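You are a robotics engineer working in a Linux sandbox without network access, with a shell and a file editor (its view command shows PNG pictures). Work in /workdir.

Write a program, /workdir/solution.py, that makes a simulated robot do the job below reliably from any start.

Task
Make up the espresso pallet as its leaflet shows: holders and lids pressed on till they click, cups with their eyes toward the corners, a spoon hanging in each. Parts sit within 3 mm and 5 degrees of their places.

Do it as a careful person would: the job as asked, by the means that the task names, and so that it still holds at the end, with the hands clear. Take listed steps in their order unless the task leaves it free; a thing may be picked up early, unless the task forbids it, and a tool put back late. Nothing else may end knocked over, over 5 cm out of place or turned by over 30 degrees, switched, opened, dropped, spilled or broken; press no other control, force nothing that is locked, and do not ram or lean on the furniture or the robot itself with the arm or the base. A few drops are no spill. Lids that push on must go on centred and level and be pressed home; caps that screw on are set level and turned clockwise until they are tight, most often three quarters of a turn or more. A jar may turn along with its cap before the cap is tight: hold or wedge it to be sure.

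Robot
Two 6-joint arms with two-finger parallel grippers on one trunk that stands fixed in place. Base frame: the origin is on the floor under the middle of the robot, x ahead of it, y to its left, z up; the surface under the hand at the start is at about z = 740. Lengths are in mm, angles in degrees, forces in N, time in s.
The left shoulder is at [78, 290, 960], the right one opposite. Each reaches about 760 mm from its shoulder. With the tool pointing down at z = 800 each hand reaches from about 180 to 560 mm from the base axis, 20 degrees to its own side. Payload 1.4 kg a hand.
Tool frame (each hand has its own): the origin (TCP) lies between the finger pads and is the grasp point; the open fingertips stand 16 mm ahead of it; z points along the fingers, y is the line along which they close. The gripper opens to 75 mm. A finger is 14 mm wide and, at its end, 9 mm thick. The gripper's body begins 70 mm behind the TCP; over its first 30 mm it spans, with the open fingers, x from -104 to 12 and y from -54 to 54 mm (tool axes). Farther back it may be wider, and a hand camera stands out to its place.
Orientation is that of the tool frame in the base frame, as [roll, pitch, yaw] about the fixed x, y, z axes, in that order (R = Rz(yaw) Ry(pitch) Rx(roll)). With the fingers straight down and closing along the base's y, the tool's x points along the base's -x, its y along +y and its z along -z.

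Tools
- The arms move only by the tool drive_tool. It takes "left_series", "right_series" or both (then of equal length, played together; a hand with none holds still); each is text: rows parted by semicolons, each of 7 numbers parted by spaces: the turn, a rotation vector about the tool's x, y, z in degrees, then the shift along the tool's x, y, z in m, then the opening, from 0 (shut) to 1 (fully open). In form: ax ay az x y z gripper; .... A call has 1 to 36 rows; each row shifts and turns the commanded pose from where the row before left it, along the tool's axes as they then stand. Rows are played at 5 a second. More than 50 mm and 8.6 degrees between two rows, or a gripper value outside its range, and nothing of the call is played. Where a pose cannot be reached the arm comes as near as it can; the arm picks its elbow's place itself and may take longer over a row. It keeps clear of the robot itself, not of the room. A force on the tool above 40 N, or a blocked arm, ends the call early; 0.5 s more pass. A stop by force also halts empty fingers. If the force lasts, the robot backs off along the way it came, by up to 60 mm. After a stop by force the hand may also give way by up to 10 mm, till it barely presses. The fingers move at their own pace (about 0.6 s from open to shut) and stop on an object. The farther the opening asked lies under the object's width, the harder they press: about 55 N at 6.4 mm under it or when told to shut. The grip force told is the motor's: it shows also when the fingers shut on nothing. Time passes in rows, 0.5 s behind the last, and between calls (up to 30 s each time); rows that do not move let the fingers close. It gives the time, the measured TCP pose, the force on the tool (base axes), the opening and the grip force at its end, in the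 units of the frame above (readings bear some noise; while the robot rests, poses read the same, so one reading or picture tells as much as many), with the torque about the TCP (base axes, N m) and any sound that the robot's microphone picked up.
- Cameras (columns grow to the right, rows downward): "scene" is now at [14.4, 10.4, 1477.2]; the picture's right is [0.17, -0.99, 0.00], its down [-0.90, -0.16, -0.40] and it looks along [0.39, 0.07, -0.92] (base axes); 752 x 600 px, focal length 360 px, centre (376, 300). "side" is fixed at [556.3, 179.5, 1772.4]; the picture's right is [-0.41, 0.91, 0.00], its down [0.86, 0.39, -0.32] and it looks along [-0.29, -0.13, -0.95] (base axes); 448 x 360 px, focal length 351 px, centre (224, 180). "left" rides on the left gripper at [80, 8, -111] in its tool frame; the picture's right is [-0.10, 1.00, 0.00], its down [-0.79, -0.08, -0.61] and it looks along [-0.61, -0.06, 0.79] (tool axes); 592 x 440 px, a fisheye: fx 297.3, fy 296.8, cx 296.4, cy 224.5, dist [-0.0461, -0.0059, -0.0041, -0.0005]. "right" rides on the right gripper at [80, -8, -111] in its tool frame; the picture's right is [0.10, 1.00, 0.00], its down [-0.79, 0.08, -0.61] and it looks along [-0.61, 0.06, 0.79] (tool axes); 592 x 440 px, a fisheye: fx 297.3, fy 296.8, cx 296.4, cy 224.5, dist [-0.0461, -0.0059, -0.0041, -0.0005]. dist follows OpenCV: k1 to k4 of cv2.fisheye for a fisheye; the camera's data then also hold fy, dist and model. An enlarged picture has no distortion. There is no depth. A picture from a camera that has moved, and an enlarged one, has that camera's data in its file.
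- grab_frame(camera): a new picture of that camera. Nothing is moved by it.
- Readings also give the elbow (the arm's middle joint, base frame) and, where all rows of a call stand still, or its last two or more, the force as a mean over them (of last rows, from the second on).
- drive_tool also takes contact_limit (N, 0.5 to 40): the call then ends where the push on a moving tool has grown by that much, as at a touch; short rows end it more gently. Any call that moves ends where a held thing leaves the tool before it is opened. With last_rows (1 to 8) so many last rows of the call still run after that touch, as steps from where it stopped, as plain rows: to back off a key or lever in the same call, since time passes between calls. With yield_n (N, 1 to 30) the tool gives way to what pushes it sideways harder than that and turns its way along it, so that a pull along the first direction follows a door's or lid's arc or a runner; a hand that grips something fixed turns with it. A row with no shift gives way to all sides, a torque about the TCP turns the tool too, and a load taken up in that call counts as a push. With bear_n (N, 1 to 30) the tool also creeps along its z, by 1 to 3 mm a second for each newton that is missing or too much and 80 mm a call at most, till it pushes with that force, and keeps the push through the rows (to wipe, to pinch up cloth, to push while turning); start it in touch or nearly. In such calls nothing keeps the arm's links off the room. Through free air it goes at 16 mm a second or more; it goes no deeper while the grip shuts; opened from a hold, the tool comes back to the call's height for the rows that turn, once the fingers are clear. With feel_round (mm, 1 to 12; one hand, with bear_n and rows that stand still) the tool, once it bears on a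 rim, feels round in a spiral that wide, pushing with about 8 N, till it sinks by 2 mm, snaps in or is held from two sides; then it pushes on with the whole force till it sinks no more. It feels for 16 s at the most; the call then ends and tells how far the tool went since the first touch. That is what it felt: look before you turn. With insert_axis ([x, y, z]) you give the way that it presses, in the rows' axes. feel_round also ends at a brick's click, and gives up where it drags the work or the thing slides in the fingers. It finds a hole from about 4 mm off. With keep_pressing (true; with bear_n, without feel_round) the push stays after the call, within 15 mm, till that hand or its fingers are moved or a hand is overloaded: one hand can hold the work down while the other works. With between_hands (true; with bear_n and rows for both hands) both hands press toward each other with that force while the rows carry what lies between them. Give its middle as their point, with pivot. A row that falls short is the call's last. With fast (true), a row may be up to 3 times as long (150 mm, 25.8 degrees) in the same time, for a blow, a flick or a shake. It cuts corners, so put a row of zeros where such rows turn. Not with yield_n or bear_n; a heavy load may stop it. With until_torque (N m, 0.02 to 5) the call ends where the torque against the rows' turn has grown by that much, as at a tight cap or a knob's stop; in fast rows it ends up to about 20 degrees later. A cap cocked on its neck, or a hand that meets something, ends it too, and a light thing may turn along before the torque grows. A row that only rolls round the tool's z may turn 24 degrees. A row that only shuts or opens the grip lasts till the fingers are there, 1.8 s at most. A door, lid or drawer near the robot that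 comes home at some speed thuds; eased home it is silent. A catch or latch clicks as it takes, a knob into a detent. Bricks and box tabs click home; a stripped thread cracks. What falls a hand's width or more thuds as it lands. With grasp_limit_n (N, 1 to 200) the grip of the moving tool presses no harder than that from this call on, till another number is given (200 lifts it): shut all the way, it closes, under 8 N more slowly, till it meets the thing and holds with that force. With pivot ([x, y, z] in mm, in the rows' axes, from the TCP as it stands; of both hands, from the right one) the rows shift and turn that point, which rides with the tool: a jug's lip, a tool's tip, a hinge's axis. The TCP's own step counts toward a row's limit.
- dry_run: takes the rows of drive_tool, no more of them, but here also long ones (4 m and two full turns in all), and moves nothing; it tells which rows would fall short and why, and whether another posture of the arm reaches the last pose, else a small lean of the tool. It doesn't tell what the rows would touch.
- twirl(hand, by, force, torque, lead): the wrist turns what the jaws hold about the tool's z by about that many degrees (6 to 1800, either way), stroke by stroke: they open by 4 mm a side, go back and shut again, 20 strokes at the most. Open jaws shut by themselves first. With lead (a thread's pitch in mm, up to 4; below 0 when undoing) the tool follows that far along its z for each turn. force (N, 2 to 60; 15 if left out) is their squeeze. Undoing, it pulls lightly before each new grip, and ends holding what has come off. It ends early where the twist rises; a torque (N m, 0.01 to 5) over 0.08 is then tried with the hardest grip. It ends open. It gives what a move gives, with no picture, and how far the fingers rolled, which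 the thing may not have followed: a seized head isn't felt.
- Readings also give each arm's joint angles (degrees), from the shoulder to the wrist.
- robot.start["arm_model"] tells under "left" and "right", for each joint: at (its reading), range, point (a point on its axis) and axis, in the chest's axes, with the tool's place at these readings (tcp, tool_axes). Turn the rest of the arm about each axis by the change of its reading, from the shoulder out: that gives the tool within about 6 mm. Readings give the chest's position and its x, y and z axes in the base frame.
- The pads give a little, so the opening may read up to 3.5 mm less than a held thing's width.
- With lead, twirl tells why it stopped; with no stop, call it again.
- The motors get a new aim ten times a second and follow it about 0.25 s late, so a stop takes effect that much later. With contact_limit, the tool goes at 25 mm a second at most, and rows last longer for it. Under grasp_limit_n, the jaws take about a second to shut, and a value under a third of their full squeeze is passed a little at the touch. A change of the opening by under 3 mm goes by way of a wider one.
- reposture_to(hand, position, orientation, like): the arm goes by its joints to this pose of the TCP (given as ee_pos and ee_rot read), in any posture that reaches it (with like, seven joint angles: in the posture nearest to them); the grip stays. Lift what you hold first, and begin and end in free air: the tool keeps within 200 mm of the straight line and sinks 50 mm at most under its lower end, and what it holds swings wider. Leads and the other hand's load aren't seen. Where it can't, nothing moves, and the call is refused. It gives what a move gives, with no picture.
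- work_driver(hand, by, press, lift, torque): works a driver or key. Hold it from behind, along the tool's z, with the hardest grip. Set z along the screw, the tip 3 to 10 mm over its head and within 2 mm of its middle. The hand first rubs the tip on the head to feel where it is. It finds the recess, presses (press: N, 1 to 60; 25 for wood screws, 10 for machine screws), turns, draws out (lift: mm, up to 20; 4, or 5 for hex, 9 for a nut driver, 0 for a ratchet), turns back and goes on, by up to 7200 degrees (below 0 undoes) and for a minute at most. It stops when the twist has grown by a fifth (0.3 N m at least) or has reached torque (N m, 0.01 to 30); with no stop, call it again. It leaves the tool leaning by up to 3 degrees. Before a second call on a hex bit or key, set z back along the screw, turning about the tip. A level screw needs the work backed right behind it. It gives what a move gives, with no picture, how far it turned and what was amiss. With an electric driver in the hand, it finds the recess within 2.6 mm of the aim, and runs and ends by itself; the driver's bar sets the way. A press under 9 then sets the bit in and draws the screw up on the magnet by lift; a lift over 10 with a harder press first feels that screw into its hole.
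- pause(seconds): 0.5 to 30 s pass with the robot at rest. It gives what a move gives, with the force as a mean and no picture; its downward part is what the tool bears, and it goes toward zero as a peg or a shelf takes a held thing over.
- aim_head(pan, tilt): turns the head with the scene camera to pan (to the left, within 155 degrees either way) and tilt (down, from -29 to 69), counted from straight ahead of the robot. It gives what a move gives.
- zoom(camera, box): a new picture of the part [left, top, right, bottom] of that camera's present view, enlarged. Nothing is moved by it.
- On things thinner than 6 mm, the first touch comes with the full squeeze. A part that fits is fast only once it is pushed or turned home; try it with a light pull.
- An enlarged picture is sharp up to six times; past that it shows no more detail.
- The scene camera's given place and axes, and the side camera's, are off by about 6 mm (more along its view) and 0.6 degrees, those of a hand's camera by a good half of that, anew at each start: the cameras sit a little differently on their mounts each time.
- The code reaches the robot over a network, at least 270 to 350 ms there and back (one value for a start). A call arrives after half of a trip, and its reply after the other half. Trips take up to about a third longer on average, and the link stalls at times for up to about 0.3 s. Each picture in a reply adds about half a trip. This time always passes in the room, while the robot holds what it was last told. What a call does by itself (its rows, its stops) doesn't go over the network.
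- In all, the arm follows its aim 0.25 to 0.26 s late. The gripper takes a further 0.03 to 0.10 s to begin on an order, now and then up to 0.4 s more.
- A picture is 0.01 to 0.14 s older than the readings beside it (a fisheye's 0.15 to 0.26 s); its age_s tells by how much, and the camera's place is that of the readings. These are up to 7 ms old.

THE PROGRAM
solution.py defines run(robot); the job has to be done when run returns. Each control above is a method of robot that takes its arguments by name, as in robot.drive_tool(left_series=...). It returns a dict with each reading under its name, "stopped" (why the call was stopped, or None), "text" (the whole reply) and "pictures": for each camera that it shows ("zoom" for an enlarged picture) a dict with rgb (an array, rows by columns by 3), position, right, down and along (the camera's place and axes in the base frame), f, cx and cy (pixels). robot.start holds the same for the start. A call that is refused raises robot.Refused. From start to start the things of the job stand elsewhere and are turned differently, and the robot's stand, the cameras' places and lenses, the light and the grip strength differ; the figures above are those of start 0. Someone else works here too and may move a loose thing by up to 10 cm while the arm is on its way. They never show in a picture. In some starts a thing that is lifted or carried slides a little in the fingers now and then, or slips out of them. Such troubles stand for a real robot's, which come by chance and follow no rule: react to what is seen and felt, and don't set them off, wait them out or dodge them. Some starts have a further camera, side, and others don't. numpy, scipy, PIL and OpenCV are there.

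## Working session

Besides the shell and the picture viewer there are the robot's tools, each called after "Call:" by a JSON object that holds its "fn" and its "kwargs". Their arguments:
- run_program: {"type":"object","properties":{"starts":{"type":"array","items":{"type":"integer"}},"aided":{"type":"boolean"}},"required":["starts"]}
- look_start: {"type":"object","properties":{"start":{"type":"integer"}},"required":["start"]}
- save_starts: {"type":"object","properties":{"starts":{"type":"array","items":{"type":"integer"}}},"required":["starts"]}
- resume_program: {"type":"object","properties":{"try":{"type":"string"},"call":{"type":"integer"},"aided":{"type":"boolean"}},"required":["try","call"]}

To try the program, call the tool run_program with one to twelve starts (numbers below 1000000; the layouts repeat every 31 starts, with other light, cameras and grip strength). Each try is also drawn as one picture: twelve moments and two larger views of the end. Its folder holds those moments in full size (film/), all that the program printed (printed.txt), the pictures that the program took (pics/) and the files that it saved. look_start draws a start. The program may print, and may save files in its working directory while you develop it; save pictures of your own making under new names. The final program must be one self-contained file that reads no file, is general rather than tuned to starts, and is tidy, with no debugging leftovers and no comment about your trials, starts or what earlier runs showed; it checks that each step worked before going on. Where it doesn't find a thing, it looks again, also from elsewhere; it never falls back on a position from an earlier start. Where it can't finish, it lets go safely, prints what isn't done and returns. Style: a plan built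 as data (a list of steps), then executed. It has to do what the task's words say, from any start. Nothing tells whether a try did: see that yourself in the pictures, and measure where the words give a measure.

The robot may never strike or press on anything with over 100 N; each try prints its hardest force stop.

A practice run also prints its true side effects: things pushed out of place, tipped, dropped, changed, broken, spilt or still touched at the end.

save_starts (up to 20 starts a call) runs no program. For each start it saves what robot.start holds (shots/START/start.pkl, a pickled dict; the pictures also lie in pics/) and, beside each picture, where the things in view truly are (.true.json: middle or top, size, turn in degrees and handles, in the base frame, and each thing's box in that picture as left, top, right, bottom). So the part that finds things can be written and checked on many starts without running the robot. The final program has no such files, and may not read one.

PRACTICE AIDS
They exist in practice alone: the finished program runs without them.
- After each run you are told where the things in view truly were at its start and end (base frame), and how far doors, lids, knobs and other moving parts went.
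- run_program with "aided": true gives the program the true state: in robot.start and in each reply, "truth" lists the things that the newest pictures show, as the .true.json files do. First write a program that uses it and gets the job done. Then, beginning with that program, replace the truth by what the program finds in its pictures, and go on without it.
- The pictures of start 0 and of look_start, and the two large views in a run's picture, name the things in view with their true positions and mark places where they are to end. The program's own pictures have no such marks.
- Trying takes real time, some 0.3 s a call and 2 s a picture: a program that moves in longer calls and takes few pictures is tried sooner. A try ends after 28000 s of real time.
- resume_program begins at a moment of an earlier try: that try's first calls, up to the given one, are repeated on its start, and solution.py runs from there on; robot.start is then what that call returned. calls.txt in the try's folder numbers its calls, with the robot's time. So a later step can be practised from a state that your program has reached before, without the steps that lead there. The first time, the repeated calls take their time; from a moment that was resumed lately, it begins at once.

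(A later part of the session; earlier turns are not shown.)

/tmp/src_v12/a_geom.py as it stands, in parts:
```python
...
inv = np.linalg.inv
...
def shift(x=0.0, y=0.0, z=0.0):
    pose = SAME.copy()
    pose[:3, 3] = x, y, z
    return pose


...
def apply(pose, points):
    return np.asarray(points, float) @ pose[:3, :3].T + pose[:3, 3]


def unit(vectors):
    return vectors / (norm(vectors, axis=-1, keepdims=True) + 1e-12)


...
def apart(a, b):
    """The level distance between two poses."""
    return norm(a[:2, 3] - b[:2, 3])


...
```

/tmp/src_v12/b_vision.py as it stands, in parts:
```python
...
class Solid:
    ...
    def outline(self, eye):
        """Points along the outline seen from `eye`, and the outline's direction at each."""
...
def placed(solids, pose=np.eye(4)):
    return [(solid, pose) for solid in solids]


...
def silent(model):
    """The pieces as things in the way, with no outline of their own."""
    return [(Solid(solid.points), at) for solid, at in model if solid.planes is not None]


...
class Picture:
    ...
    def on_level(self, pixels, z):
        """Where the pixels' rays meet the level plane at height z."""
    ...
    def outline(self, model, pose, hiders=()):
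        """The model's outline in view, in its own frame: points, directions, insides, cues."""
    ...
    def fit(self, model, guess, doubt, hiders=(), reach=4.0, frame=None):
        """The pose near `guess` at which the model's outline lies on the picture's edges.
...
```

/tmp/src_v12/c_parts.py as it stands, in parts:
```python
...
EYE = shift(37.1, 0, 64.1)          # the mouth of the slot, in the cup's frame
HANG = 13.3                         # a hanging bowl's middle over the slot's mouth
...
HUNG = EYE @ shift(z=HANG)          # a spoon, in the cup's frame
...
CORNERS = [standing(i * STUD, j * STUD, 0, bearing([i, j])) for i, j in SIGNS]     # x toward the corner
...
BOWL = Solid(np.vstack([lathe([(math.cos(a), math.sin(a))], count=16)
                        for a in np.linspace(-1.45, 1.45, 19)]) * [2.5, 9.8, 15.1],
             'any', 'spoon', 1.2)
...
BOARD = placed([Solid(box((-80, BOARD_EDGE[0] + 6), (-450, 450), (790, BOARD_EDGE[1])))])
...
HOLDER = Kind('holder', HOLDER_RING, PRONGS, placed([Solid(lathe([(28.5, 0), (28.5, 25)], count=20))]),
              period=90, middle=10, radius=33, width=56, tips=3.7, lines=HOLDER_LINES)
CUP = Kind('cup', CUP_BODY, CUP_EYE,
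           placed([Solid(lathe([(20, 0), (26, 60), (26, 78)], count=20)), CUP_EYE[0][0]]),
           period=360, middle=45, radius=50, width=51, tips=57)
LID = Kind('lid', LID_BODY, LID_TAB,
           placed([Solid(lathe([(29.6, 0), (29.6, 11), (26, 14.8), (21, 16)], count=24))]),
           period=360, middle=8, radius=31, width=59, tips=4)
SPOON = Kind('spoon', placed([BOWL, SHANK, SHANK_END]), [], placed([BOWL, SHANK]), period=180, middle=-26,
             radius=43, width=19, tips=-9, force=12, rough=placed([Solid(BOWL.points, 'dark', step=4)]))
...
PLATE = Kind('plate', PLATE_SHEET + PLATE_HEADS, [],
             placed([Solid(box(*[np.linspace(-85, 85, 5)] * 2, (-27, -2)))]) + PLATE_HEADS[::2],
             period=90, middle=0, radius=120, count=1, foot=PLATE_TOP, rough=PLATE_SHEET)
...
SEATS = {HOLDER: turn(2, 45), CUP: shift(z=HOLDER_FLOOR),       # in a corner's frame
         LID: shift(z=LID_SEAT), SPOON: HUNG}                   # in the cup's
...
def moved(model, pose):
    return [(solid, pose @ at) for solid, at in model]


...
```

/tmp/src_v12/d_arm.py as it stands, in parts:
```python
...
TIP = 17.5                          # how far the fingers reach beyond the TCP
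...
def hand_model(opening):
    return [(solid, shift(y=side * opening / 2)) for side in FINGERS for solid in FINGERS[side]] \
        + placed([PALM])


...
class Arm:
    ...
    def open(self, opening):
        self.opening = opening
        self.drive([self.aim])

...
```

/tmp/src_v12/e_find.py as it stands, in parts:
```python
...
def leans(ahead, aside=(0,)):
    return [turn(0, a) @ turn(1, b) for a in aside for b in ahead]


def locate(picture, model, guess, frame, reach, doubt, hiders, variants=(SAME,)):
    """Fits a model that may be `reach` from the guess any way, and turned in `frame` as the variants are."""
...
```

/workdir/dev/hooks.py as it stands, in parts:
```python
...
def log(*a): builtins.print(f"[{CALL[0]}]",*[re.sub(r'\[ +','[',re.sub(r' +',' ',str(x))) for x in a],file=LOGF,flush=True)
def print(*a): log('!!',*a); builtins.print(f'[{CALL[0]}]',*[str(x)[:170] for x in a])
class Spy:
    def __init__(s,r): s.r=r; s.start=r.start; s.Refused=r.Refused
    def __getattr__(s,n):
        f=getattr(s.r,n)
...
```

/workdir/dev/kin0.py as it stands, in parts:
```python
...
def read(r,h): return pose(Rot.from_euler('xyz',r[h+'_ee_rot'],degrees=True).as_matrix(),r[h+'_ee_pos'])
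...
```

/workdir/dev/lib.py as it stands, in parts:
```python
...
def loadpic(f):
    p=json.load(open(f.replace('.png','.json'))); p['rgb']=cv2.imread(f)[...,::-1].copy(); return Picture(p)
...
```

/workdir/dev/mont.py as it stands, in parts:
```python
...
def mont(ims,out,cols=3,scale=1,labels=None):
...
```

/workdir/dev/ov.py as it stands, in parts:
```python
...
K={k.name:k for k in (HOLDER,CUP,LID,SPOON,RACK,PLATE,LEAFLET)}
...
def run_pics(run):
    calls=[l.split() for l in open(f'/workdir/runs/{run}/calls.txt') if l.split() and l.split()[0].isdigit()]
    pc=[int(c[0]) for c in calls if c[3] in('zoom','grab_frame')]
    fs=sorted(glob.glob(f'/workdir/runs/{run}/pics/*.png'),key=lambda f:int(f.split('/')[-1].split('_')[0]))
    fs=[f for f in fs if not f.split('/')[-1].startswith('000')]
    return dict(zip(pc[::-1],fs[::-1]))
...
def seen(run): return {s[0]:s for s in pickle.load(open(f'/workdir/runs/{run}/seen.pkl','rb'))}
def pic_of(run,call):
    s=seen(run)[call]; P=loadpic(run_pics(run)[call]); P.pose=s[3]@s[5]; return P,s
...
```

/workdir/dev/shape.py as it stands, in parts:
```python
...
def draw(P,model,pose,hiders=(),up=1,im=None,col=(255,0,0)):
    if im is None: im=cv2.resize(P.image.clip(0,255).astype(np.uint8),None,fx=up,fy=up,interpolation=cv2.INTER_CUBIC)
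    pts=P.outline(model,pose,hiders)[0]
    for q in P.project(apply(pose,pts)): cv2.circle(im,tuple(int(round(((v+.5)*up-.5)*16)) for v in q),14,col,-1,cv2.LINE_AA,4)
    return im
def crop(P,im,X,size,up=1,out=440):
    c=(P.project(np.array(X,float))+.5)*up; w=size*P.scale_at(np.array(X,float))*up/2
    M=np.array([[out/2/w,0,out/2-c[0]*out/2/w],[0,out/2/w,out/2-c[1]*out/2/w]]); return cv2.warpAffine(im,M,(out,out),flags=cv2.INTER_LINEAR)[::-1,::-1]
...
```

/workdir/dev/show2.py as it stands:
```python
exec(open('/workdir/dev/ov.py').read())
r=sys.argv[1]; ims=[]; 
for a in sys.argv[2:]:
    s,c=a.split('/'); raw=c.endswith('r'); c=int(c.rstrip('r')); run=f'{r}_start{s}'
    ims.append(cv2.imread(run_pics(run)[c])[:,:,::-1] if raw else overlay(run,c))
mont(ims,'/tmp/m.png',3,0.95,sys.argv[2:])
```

```bash
cd /workdir; export OMP_NUM_THREADS=1; cat > dev/t_top.py <<'EOF'
exec(open('/workdir/dev/ov.py').read())
ims=[];lab=[]
for run,c,w in (('026_start75',986,17.6),('026_start75',1003,17.6),('026_start75',1123,17.6),('026_start21',999,17.4),('026_start21',1017,17.4),('026_start21',1178,17.4),('026_start21',1246,17.4),('026_start21',1264,17.4)):
    c0=max(k for k,s in seen(run).items() if k<c and s[2]=='cup'); P0,s=pic_of(run,c0); raw0=loadpic(run_pics(run)[c0]).pose
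    P=loadpic(run_pics(run)[c]); P.pose=P0.pose@inv(raw0)@P.pose; tool=P.pose@inv(s[5]); cup=s[7]
    others=[q for nm,p in s[8] if nm!='leaflet' and not(nm=='spoon' and apart(p,cup@HUNG)<12) for q in moved(K[nm].bulk,p)]
    H=moved(hand_model(w),tool)+others; pose=cup@HUNG; mouth=shift(z=-HANG)
    n=len(P.outline(SPOON.body,pose,H)[0])
    Hc=moved(hand_model(w),tool)+moved(SPOON.bulk,pose)+[q for nm,p in s[8] if nm=='lid' for q in moved(K[nm].bulk,p)]
    fc=P.fit(silent(CUP.body)+CUP.marks,cup,(1,1,.3,.1,.1,.3),Hc,2,cup@EYE)
    out=f'{run[9:]}/{c} n{n} cup {fc.score:.2f}/{fc.matched} d{apply(inv(cup@EYE),(fc.pose@EYE)[:3,3])[:2]}'
    for base in (cup,fc.pose):
        pose=base@HUNG
        f=locate(P,SPOON.body,pose,pose@mouth,1,(.7,.3,.5,2,2,4),H,leans(np.arange(-7.5,8,2.5),range(-9,10,3)))
        b=P.fit(placed([BOWL]),pose,(1,1.5,.5,.5,.5,4),H,2.5)
        out+=f' | {f.score:.2f}/{f.matched} lean {np.degrees(np.arcsin(f.pose[:3,2]@base[:3,:2])).round(1)} y{apply(inv(pose),f.pose[:3,3])[1]:.1f} bowl {b.score:.2f}/{b.matched} y{apply(inv(pose),b.pose[:3,3])[1]:.1f}'
    print(out,'tool',apply(inv(pose),apply(tool,[0,0,TIP])).round(1))
    im=draw(P,SPOON.body,f.pose,H); im=draw(P,silent(CUP.body)+CUP.marks,fc.pose,Hc,im=im,col=(0,255,255)); ims.append(crop(P,im,pose[:3,3],50,flip=False)); lab.append(f'{run[9:]}/{c}')
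mont(ims,'/tmp/m.png',4,0.9,lab)
EOF
python3 dev/t_top.py
```

```text
75/986 n40 cup 1.00/48 d[0.17 0.77] | 0.95/39 lean [-0.5  5.4] y1.8 bowl 0.71/15 y0.2 | 0.88/36 lean [-0.5  6.2] y2.0 bowl 0.95/18 y-0.1 tool [-0.1  0.2  8.7]
75/1003 n39 cup 1.00/55 d[0.56 0.28] | 0.90/35 lean [0.2 3.7] y0.8 bowl 0.90/18 y0.2 | 0.93/38 lean [0.3 3.3] y-0.0 bowl 0.90/18 y-0.0 tool [-0.9 -0.2  8.6]
75/1123 n39 cup 0.92/36 d[-0.69 -0.47] | 0.90/19 lean [0.6 0.2] y-0.8 bowl 0.70/14 y-0.3 | 0.85/17 lean [2.1 0.2] y0.6 bowl 0.89/17 y0.4 tool [ 0.  -0.3  7.9]
21/999 n21 cup 0.29/11 d[ 0.21 -0.07] | 0.82/33 lean [-5.9 -0.3] y-0.8 bowl 0.52/12 y0.3 | 0.88/35 lean [-5.9 -0.4] y-0.8 bowl 0.42/10 y0.2 tool [2.1 0.3 9.5]
21/1017 n19 cup 0.36/13 d[0.24 0.13] | 0.76/29 lean [-7.1  0.1] y0.0 bowl 0.38/9 y-0.5 | 0.87/33 lean [-7.  0.] y-0.7 bowl 0.48/11 y0.5 tool [2.3 0.9 8.3]
21/1178 n19 cup 0.67/18 d[-0.45  0.  ] | 0.86/38 lean [-6.5  2.7] y-0.1 bowl 0.48/11 y0.0 | 0.76/22 lean [-2.9  2.7] y-0.1 bowl 0.73/16 y-0.2 tool [ 2.3 -0.4  8.3]
21/1246 n20 cup 0.62/18 d[-0.22 -0.13] | 0.75/33 lean [-7.2  2.4] y0.6 bowl 0.70/16 y0.2 | 0.75/33 lean [-7.3  2.3] y0.6 bowl 0.74/17 y0.3 tool [2.6 0.1 9.7]
21/1264 n20 cup 1.00/26 d[ 0.1  -0.64] | 0.71/17 lean [7.4 0.1] y-0.7 bowl 0.75/18 y-0.2 | 0.71/15 lean [-2.5 -3. ] y-0.7 bowl 0.78/18 y-0.1 tool [2.5 1.7 9.3]
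```

View /tmp/m.png

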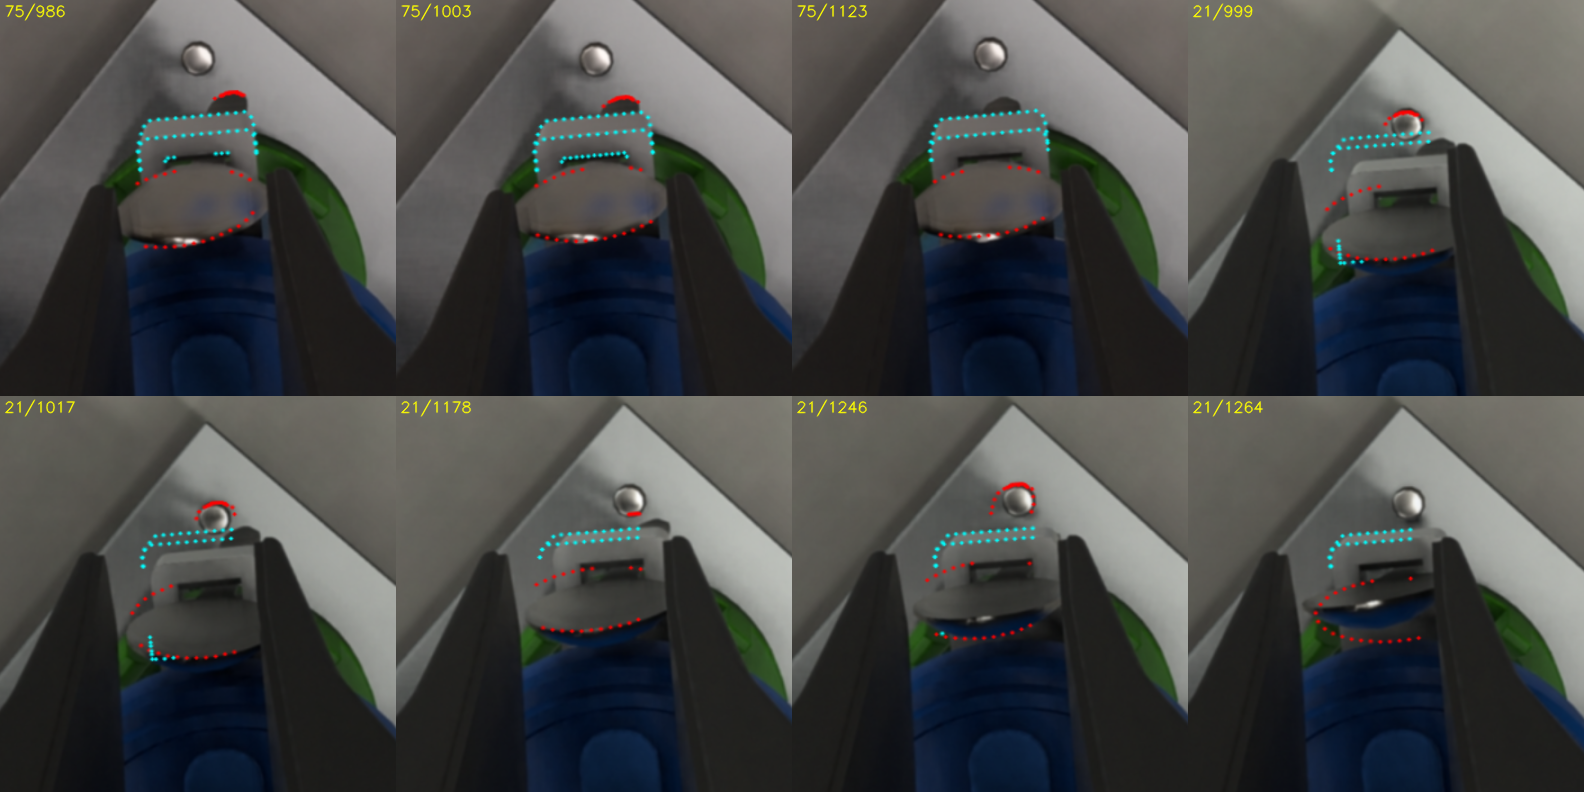

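```bash
cd /workdir; rm /tmp/m.png; awk -F'[][]' '$2>=924 && $2<=987' runs/026_start21/log.txt | grep refit | cut -c1-140; python3 dev/show2.py 026 21/989 21/990 21/994 21/995 21/927 21/928 2>&1 | tail -5
```

```text
[927] refit plate True [356.4 150.2 762.8] y-0.1 t1.2 d[1. -6.1 -4.2 -1. ] 0.55/351 0.54/351 0.51/496
[928] refit cup True [398.8 195.2 773.7] y46.5 t0.8 d[-1.2 0.8 3.9 0.1] 0.75/102 0.82/50 0.84/251
[931] refit plate True [358. 151.4 767.6] y0.2 t0.7 d[1.6 1.2 0.6 0.3] 0.46/244 0.46/245 0.45/384
[932] refit cup False [400.3 196.8 777.5] y46.8 t1.7 d[0. 0. 0. 0.] 0.50/58
[933] refit lid True [399.3 195.1 843.1] y44.6 t1.7 d[-2.4 -3.1 -1.8 -1.6] 0.77/49 0.74/52 0.75/101
[936] refit plate True [358.1 151. 767. ] y0.1 t0.7 d[0.1 -0.4 -0.6 -0.1] 0.57/317 0.53/477
[937] refit cup True [400.6 196.2 776.5] y46.7 t1.9 d[0.1 -0. -0.2 0. ] 0.65/93 0.08/1 0.58/157
[938] refit lid True [399.9 194.7 842.1] y45.2 t1.9 d[0.1 -0. -0.1 0.7] 0.81/60 0.74/50 0.79/112
[949] refit plate True [355.7 150.7 763.9] y0.1 t0.6 d[-2.4 -0.3 -3.1 -0. ] 0.46/346 0.47/357 0.48/542
[950] refit cup True [400.2 196. 774.8] y45.1 t2.0 d[1.4 2.4 1.1 0. ] 0.50/42 0.50/42 0.63/224
[952] refit plate True [356.8 154.3 762.3] y0.6 t2.2 d[1.1 3.6 -1.6 0.5] 0.53/285 0.51/275 0.44/421
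[953] refit cup True [400.2 199.1 774.1] y45.7 t2.2 d[-0.7 -0.5 -0.1 0. ] 0.49/23 0.32/21 0.46/163
[955] refit plate True [358. 150.7 763.9] y0.2 t0.8 d[1.2 -3.6 1.6 -0.4] 0.47/306 0.48/309 0.49/485
[956] refit cup True [403.5 196.2 774.6] y45.2 t1.0 d[1.7 0.6 0.3 -0. ] 0.40/25 0.62/8 0.58/205
[958] refit plate True [359.1 152.7 764.5] y0.2 t1.0 d[1.1 2. -2.5 0.1] 0.47/236 0.50/250 0.47/419
[959] refit cup True [404.2 197.6 775.1] y45.2 t0.5 d[-0.4 -0.5 -0.6 0. ] 0.80/97 0.00/0 0.74/186
[960] refit lid True [401.5 195.2 840.5] y44.2 t0.4 d[0. -0. -0.1 0.5] 1.00/65 0.97/67 0.98/131
[963] refit plate True [359. 151.6 764.9] y0.3 t0.6 d[-0. -1.1 0.4 0. ] 0.57/299 0.53/451
[964] refit cup True [404.2 196.8 774.8] y45.3 t0.9 d[0.1 0.1 -0.1 -0. ] 0.77/108 0.00/0 0.76/190
[965] refit lid True [401.7 194.9 840.2] y43.9 t0.8 d[-0.1 0. -0. -0.3] 0.97/72 0.98/64 0.97/135
[976] refit plate True [356.1 151.7 767.1] y-0.1 t1.3 d[-2.9 0.1 0.1 -0.4] 0.47/352 0.48/356 0.52/581
[977] refit cup True [401.7 195.4 774.9] y44.9 t1.4 d[2.6 1.1 -0.9 0. ] 0.46/39 0.46/39 0.58/202
[979] refit plate True [356.8 153.2 766.9] y0.0 t1.4 d[0.7 1.5 -0.2 0.1] 0.66/345 0.65/342 0.53/499
[980] refit cup True [402.8 195.1 774.2] y45.0 t2.4 d[0.5 -1.9 -0.7 0. ] 0.49/21 0.26/17 0.48/170
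[982] refit plate True [358.1 151.9 767.3] y0.2 t0.5 d[1.3 -1.3 0.4 0.1] 0.53/320 0.53/319 0.52/497
[983] refit cup True [403.6 195.5 774.5] y45.2 t1.1 d[-0.3 1.6 -0.8 -0. ] 0.40/27 0.40/27 0.55/188
[985] refit plate True [356.4 150.2 761.4] y-0.4 t1.5 d[-1.7 -1.7 -5.6 -0.5] 0.50/289 0.50/290 0.43/366
[986] refit cup False [402.2 193.1 767.6] y44.6 t1.5 d[0. 0. 0. -0.] 0.35/60
[987] refit spoon True [426.2 217.3 846.1] y45.5 t4.1 d[-2.3 0.1 0.4 0.8] 0.68/59 0.56/42 0.85/75
```

View /tmp/m.png

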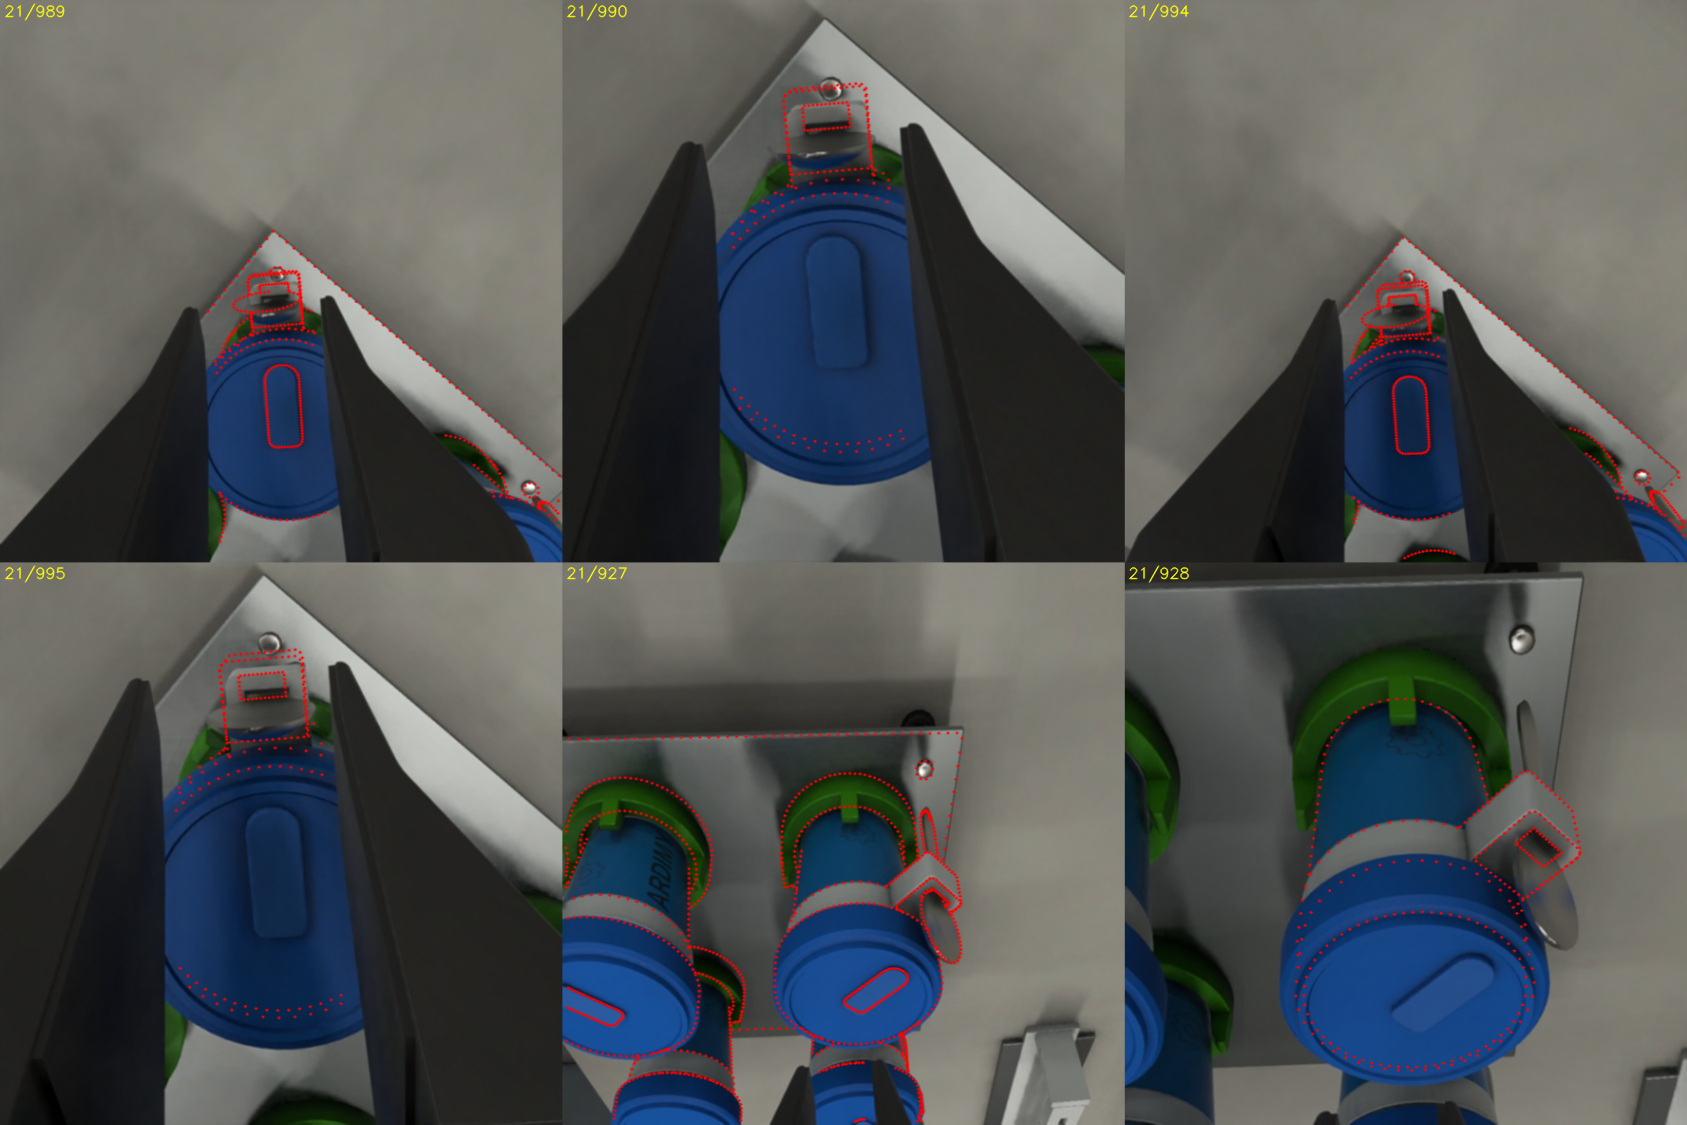

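```bash
cd /workdir; sed -n 1,109p src/e_find.py | sed -n '/^def best_shift/,/^def fit_standing/p'; for r in 026_start21 025_start16 026_start20 026_start75 025_start18 024_start15; do echo $r $(grep "refit plate" runs/$r/log.txt | awk '{c=$1; gsub(/[][]/,"",c); if (c+0>750) {n=split($0,a," "); print a[n-1]}}' | cut -d/ -f1 | cut -c3-4 | tr '\n' ' '); done
```

```text
def best_shift(picture, model, guesses, reach, hiders=(), axes=np.eye(3), toll=0.02):
    """Of the guesses, each shifted by up to `reach` along two axes, the one that fits best.

    The whole `reach` costs `toll` of the score.
    """
    step = max(1.0, reach / 12)
    offsets = grid(reach, step) @ axes
    gap = max(1.5, 0.8 * step * picture.scale_at(guesses[0][:3, 3]))
    scores = np.array([picture.scan(model, guess, offsets, hiders, gap) for guess in guesses])
    scores -= toll * norm(offsets, axis=1) / reach
    i, j = np.unravel_index(np.argmax(scores), scores.shape)
    return Fit(shift(*offsets[j]) @ guesses[i], scores[i, j])


def turns_of(pose, angles):
    return [pose @ turn(2, angle) for angle in angles]


def leans(ahead, aside=(0,)):
    return [turn(0, a) @ turn(1, b) for a in aside for b in ahead]


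def locate(picture, model, guess, frame, reach, doubt, hiders, variants=(SAME,)):
    """Fits a model that may be `reach` from the guess any way, and turned in `frame` as the variants are."""
    view = unit(frame[:3, 3] - picture.pose[:3, 3])
    depths = [shift(*depth * reach * view) for depth in ((0, -0.5, 0.5) if reach > 10 else (0,))]
    starts = [best_shift(picture, model, [depth @ frame @ variant @ inv(frame) @ guess for depth in depths],
                         reach, hiders, np.vstack([square_to(view), view])) for variant in variants]
    fits = sorted(starts, key=lambda fit: -fit.score)[:6]
    for width in (5, 2.5) if reach > 10 else (2.5 if len(variants) < 20 else 1.5,):
        fits = [picture.fit(model, fit.pose, doubt, hiders, width, fit.pose @ inv(guess) @ frame) for fit in fits]
    return max(fits, key=lambda fit: fit.matched / (fit.matched + 6) * fit.score)


def best_turn(picture, kind, pose, span, hiders=()):
    """The pose, turned by up to `span` to where the marks fit best."""
    gap = max(1.5, 0.8 * picture.scale_at(pose[:3, 3]))
    return max(turns_of(pose, np.arange(-span, span + 1, 3.0)),
               key=lambda p: picture.scan(kind.marks_alone, p, np.zeros((1, 3)), hiders, gap)[0])


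def fit_turn(picture, kind, pose, span, hiders):
    """The pose, turned just as the marks show; None where too little of them is to be seen."""
    near = best_turn(picture, kind, pose, span, hiders)
    fit = picture.fit(kind.marks_alone, near, (0.4, 0.4, 0.01, 0.01, 0.01, 4), hiders, 1.5, near)
    change = yaw_of(inv(pose) @ fit.pose)
    if fit.score < 0.55 or fit.matched < (24 if abs(change) < 5 else 36) or fit.spread[5] > 1.6:
        return None
    return pose @ turn(2, change)


def candidates(picture, model, yaws, spots, step):
    """Those of the spots, `step` apart, where the model may stand; best first."""
    spots = spots[picture.shows(picture.project(spots))]
    tiles = np.unique(spots // 200, axis=0, return_inverse=True)[1].ravel()
    found = []
    for tile in range(tiles.max(initial=-1) + 1):
        here = spots[tiles == tile]
        middle = here.mean(0)
        gap = max(1.5, 0.7 * step * picture.scale_at(middle))
        for yaw in yaws:
            scores = picture.scan(model, standing(*middle, yaw), here - middle, gap=gap, samples=44)
            found += [(scores[i], standing(*here[i], yaw)) for i in np.argsort(-scores)[:120]
                      if scores[i] > 0.3]
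    kept = []
    for _, pose in sorted(found, key=lambda item: -item[0]):
        if len(kept) < 16 and all(apart(pose, other) > 35 for other in kept):
            kept.append(pose)
    return kept


def fit_standing(picture, kind, model, guess, reach, hiders):
026_start21 60 62 64 59 72 72 59 56 55 59 67 77 59 54 46 57 47 51 48 50 57 48 65 53 50 72 67 43 70 69 47 52 54 43 55 59 64 63 50 49 61 59 46 58 59 63 61 63 61 52 62 80 81 64 86 80 63 80 80 67 71 64 55 57 67 73 72 89 85 64 87 85 62 75 74 62 58 64 71 68
025_start16 57 73 73 62 56 42 62 54 49 56 54 53 58 59 45 38 61 50 47 59 47 56 58 49 47 56 57 50 47 60 64 60 48 44 56 66 64 52 50 40 50 42 67 46 49 57 49 50 50 68 41 66 46 49 50 47 54 58 68
026_start20 89 87 87 74 65 65 83 83 62 75 62 71 68 61 78 74 67 66 58 75 74 58 66 74 72 68 60 66 68 59 68 53 61 66 62 60 82 70 74 78 78 71 70 71 74
026_start75 73 89 88 84 87 88 66 84 85 74 66 62 62 59 84 81 57 65 60 67 69 57 86 82 57 86 85 58 60 66 67 67 62 78 77 66 79 77 58 62 63 57 58 77 76 63 62 59 87 84 58 73 72 65 64 68 60 67
025_start18 70 76 56 72 72 64 69 63 82 81 63 53 61 73 74 59 61 56 78 81 59 58 70 69 58 56 70 71 61 58 65 72 62 70 71 59
024_start15 77 76 74 75 61 69 71 70 84 80 54 72 73 74 61 54 49 62 54 69 69 51 58 56 59 71 72 61 68 80 82 67 60 61 61 65 62 60 68
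```

```bash
cd /workdir; export OMP_NUM_THREADS=1 OPENBLAS_NUM_THREADS=1; cat > dev/t_pl.py <<'EOF'
exec(open('/workdir/dev/ov.py').read())
run=sys.argv[1]; lo,hi=int(sys.argv[2]),int(sys.argv[3])
ideal=PLATE.body+[q for c in CORNERS for q in moved(HOLDER.body,c@SEATS[HOLDER])+moved(CUP.body+moved(LID.body,SEATS[LID]),c@SEATS[CUP])]
logged={int(m[1]):m[2] for m in re.finditer(r'\[(\d+)\] refit plate .* (\d\.\d\d/\d+) \S+ *\n',open(f'/workdir/runs/{run}/log.txt').read())}
for c,s in seen(run).items():
    if s[2]!='plate' or not lo<=c<=hi: continue
    P,s=pic_of(run,c); H=moved(hand_model(s[4]),s[3])+BOARD+[q for nm,p in s[8] if nm=='rack' for q in moved(K[nm].bulk,p)]
    pre=s[6]; focus=P.on_level(P.centre,820); frame=shift(*focus); D=(5,5,5,1.5,1.5,2); t0=time.process_time()
    f=locate(P,ideal,pre,frame,14,D,H); t1=time.process_time()
    view=unit(focus-P.pose[:3,3])
    g=max([f]+[locate(P,ideal,shift(*view*d)@f.pose,frame,4,D,H) for d in (-6,0,6)],key=lambda x:x.score)
    print(c,logged.get(c),s[7][:3,3].round(1),f'| {f.score:.2f}/{f.matched}',(f.pose-s[7])[:3,3].round(1),f'| {g.score:.2f}',(g.pose-f.pose)[:3,3].round(1),f'{t1-t0:.1f} {time.process_time()-t1:.1f}',flush=True)
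EOF
(timeout 100 python3 dev/t_pl.py 026_start21 885 1005 > /tmp/a.txt 2>&1 & timeout 100 python3 dev/t_pl.py 025_start16 830 945 > /tmp/b.txt 2>&1; wait); cat /tmp/a.txt /tmp/b.txt | cut -c1-200
```

```text
886 0.59/346 [357.5 154.7 766.8] | 0.67/396 [ 0.2 -0.1  1.2] | 0.68 [ 0.  0. -0.] 0.8 0.7
890 0.56/365 [357.1 154.3 766. ] | 0.61/393 [ 0.1 -0.1  0.7] | 0.61 [-0.   0.1  0. ] 0.5 0.8
893 0.55/338 [355.9 155.5 763.2] | 0.60/362 [ 0.1 -0.6  3.8] | 0.60 [0. 0. 0.] 0.5 0.6
898 0.59/269 [359.8 154.2 766.9] | 0.78/355 [-0.8 -0.8  3. ] | 0.78 [0. 0. 0.] 0.4 0.5
903 0.67/314 [359.4 153.7 767. ] | 0.75/351 [-0.6 -0.6  2.6] | 0.75 [0. 0. 0.] 0.4 0.5
914 0.77/257 [358.3 152.6 768.2] | 0.84/288 [ 0.1 -0.1  0.8] | 0.84 [0. 0. 0.] 0.4 0.6
921 0.59/408 [355.4 156.3 764.7] | 0.70/467 [ 1.1 -0.9  3.3] | 0.70 [-0.   0.  -0.1] 0.6 0.7
927 0.54/351 [356.4 150.2 762.8] | 0.67/413 [0.3 1.8 5.5] | 0.68 [-0.1 -0.1 -0.1] 0.5 0.7
931 0.46/245 [358.  151.4 767.6] | 0.66/321 [ 0.6 -0.4  0.3] | 0.66 [0. 0. 0.] 0.5 0.6
936 0.57/317 [358.1 151.  767. ] | 0.68/354 [ 0.1 -0.3  1.4] | 0.68 [-0. -0.  0.] 0.5 0.6
949 0.47/357 [355.7 150.7 763.9] | 0.72/491 [0.9 1.7 5.1] | 0.72 [0. 0. 0.] 0.5 0.7
952 0.51/275 [356.8 154.3 762.3] | 0.75/357 [ 0.1 -0.6  5.2] | 0.75 [-0. -0.  0.] 0.5 0.8
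955 0.48/309 [358.  150.7 763.9] | 0.72/419 [-0.5  1.1  4.7] | 0.72 [0. 0. 0.] 0.8 0.8
958 0.50/250 [359.1 152.7 764.5] | 0.73/343 [-0.8 -0.4  3.6] | 0.73 [0. 0. 0.] 0.5 0.6
963 0.57/299 [359.  151.6 764.9] | 0.70/345 [-0.3  0.1  2.9] | 0.70 [0. 0. 0.] 0.5 0.7
976 0.48/356 [356.1 151.7 767.1] | 0.60/407 [0.8 1.7 2.4] | 0.64 [-0.2 -0.9 -0.6] 0.6 0.8
979 0.65/342 [356.8 153.2 766.9] | 0.81/385 [ 0.  -0.   0.2] | 0.82 [-0. -0.  0.] 0.5 0.6
982 0.53/319 [358.1 151.9 767.3] | 0.66/375 [-0.2  0.   0.8] | 0.67 [-0.2  0.6  0.6] 0.6 0.7
985 0.50/290 [356.4 150.2 761.4] | 0.65/339 [0.6 2.6 7.4] | 0.65 [0. 0. 0.] 0.5 0.7
989 0.72/157 [357.4 153.3 769.9] | 0.79/147 [-0.1  0.  -2.3] | 0.79 [0. 0. 0.] 0.5 0.6
994 0.67/156 [358.2 154.6 768.3] | 0.75/150 [-0.1  0.1 -0.2] | 0.76 [0.  0.  0.2] 0.5 0.5
1003 0.43/279 [355.3 150.4 762.9] | 0.61/362 [1.2 2.8 6.1] | 0.66 [-0.2 -0.9 -0.6] 0.6 0.6
832 0.62/381 [401.2  50.8 767. ] | 0.65/391 [-1.4  0.1  1.6] | 0.65 [0. 0. 0.] 0.8 0.7
836 0.56/372 [397.9  50.5 765.8] | 0.67/423 [ 0.4 -1.9  3.2] | 0.67 [-0.  0. -0.] 0.5 0.9
840 0.42/218 [401.6  48.4 764.5] | 0.61/290 [-1.1 -0.7  4.6] | 0.61 [0. 0. 0.] 0.6 0.6
848 0.62/393 [398.3  50.7 765.2] | 0.67/398 [-0. -2.  3.] | 0.67 [0. 0. 0.] 0.5 0.6
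852 0.54/260 [398.5  46.5 764.6] | 0.56/264 [0.9 1.1 5.6] | 0.60 [ 0.3 -0.3 -0.4] 0.5 0.6
856 0.49/229 [398.7  47.6 764.6] | 0.57/262 [ 1.4 -0.2  4.5] | 0.58 [-0. -0.  0.] 0.5 0.5
869 0.56/354 [397.3  51.4 765.3] | 0.68/406 [ 0.7 -2.9  3.3] | 0.68 [0. 0. 0.] 0.6 0.7
873 0.54/286 [399.   45.9 764.4] | 0.55/276 [0.7 1.  3.9] | 0.56 [-0.  -0.1 -0.1] 0.5 0.6
878 0.53/250 [398.6  46.1 764.8] | 0.58/249 [0.6 1.1 3.9] | 0.58 [-0. -0. -0.] 0.5 0.6
890 0.58/363 [397.6  51.1 766.2] | 0.67/398 [ 0.6 -2.5  2.7] | 0.67 [-0. -0.  0.] 0.5 0.7
893 0.59/362 [397.2  51.2 765.7] | 0.69/403 [ 1.1 -3.3  3.3] | 0.69 [-0.  0. -0.] 0.5 0.7
898 0.45/290 [399.6  47.3 763.9] | 0.59/364 [-0.   2.1  5.3] | 0.59 [-0. -0.  0.] 0.5 0.7
901 0.38/197 [399.   47.5 764.6] | 0.59/268 [-0.2  0.3  3.4] | 0.60 [0.1 0.  0. ] 0.7 0.8
906 0.61/320 [399.8  48.7 763.8] | 0.61/306 [-1.  -0.8  4. ] | 0.61 [ 0. -0. -0.] 0.5 0.7
920 0.50/342 [398.8  47.  764.7] | 0.59/401 [0.9 1.3 4.3] | 0.59 [-0. -0. -0.] 0.6 0.7
924 0.47/231 [399.5  48.8 763.7] | 0.61/285 [-0.6 -0.6  4.2] | 0.61 [-0.  0.  0.] 0.6 0.7
929 0.59/297 [399.6  49.  763. ] | 0.60/291 [-0.8 -0.7  4.6] | 0.61 [-0. -0.  0.] 0.5 0.7
940 0.47/320 [399.   47.7 764.6] | 0.55/367 [0.8 1.6 5.1] | 0.58 [0.1 0.3 0.3] 0.6 0.7
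943 0.56/429 [398.9  48.1 764.4] | 0.60/467 [0.6 0.1 3.2] | 0.61 [0.  0.  0.1] 1.0 1.0
```

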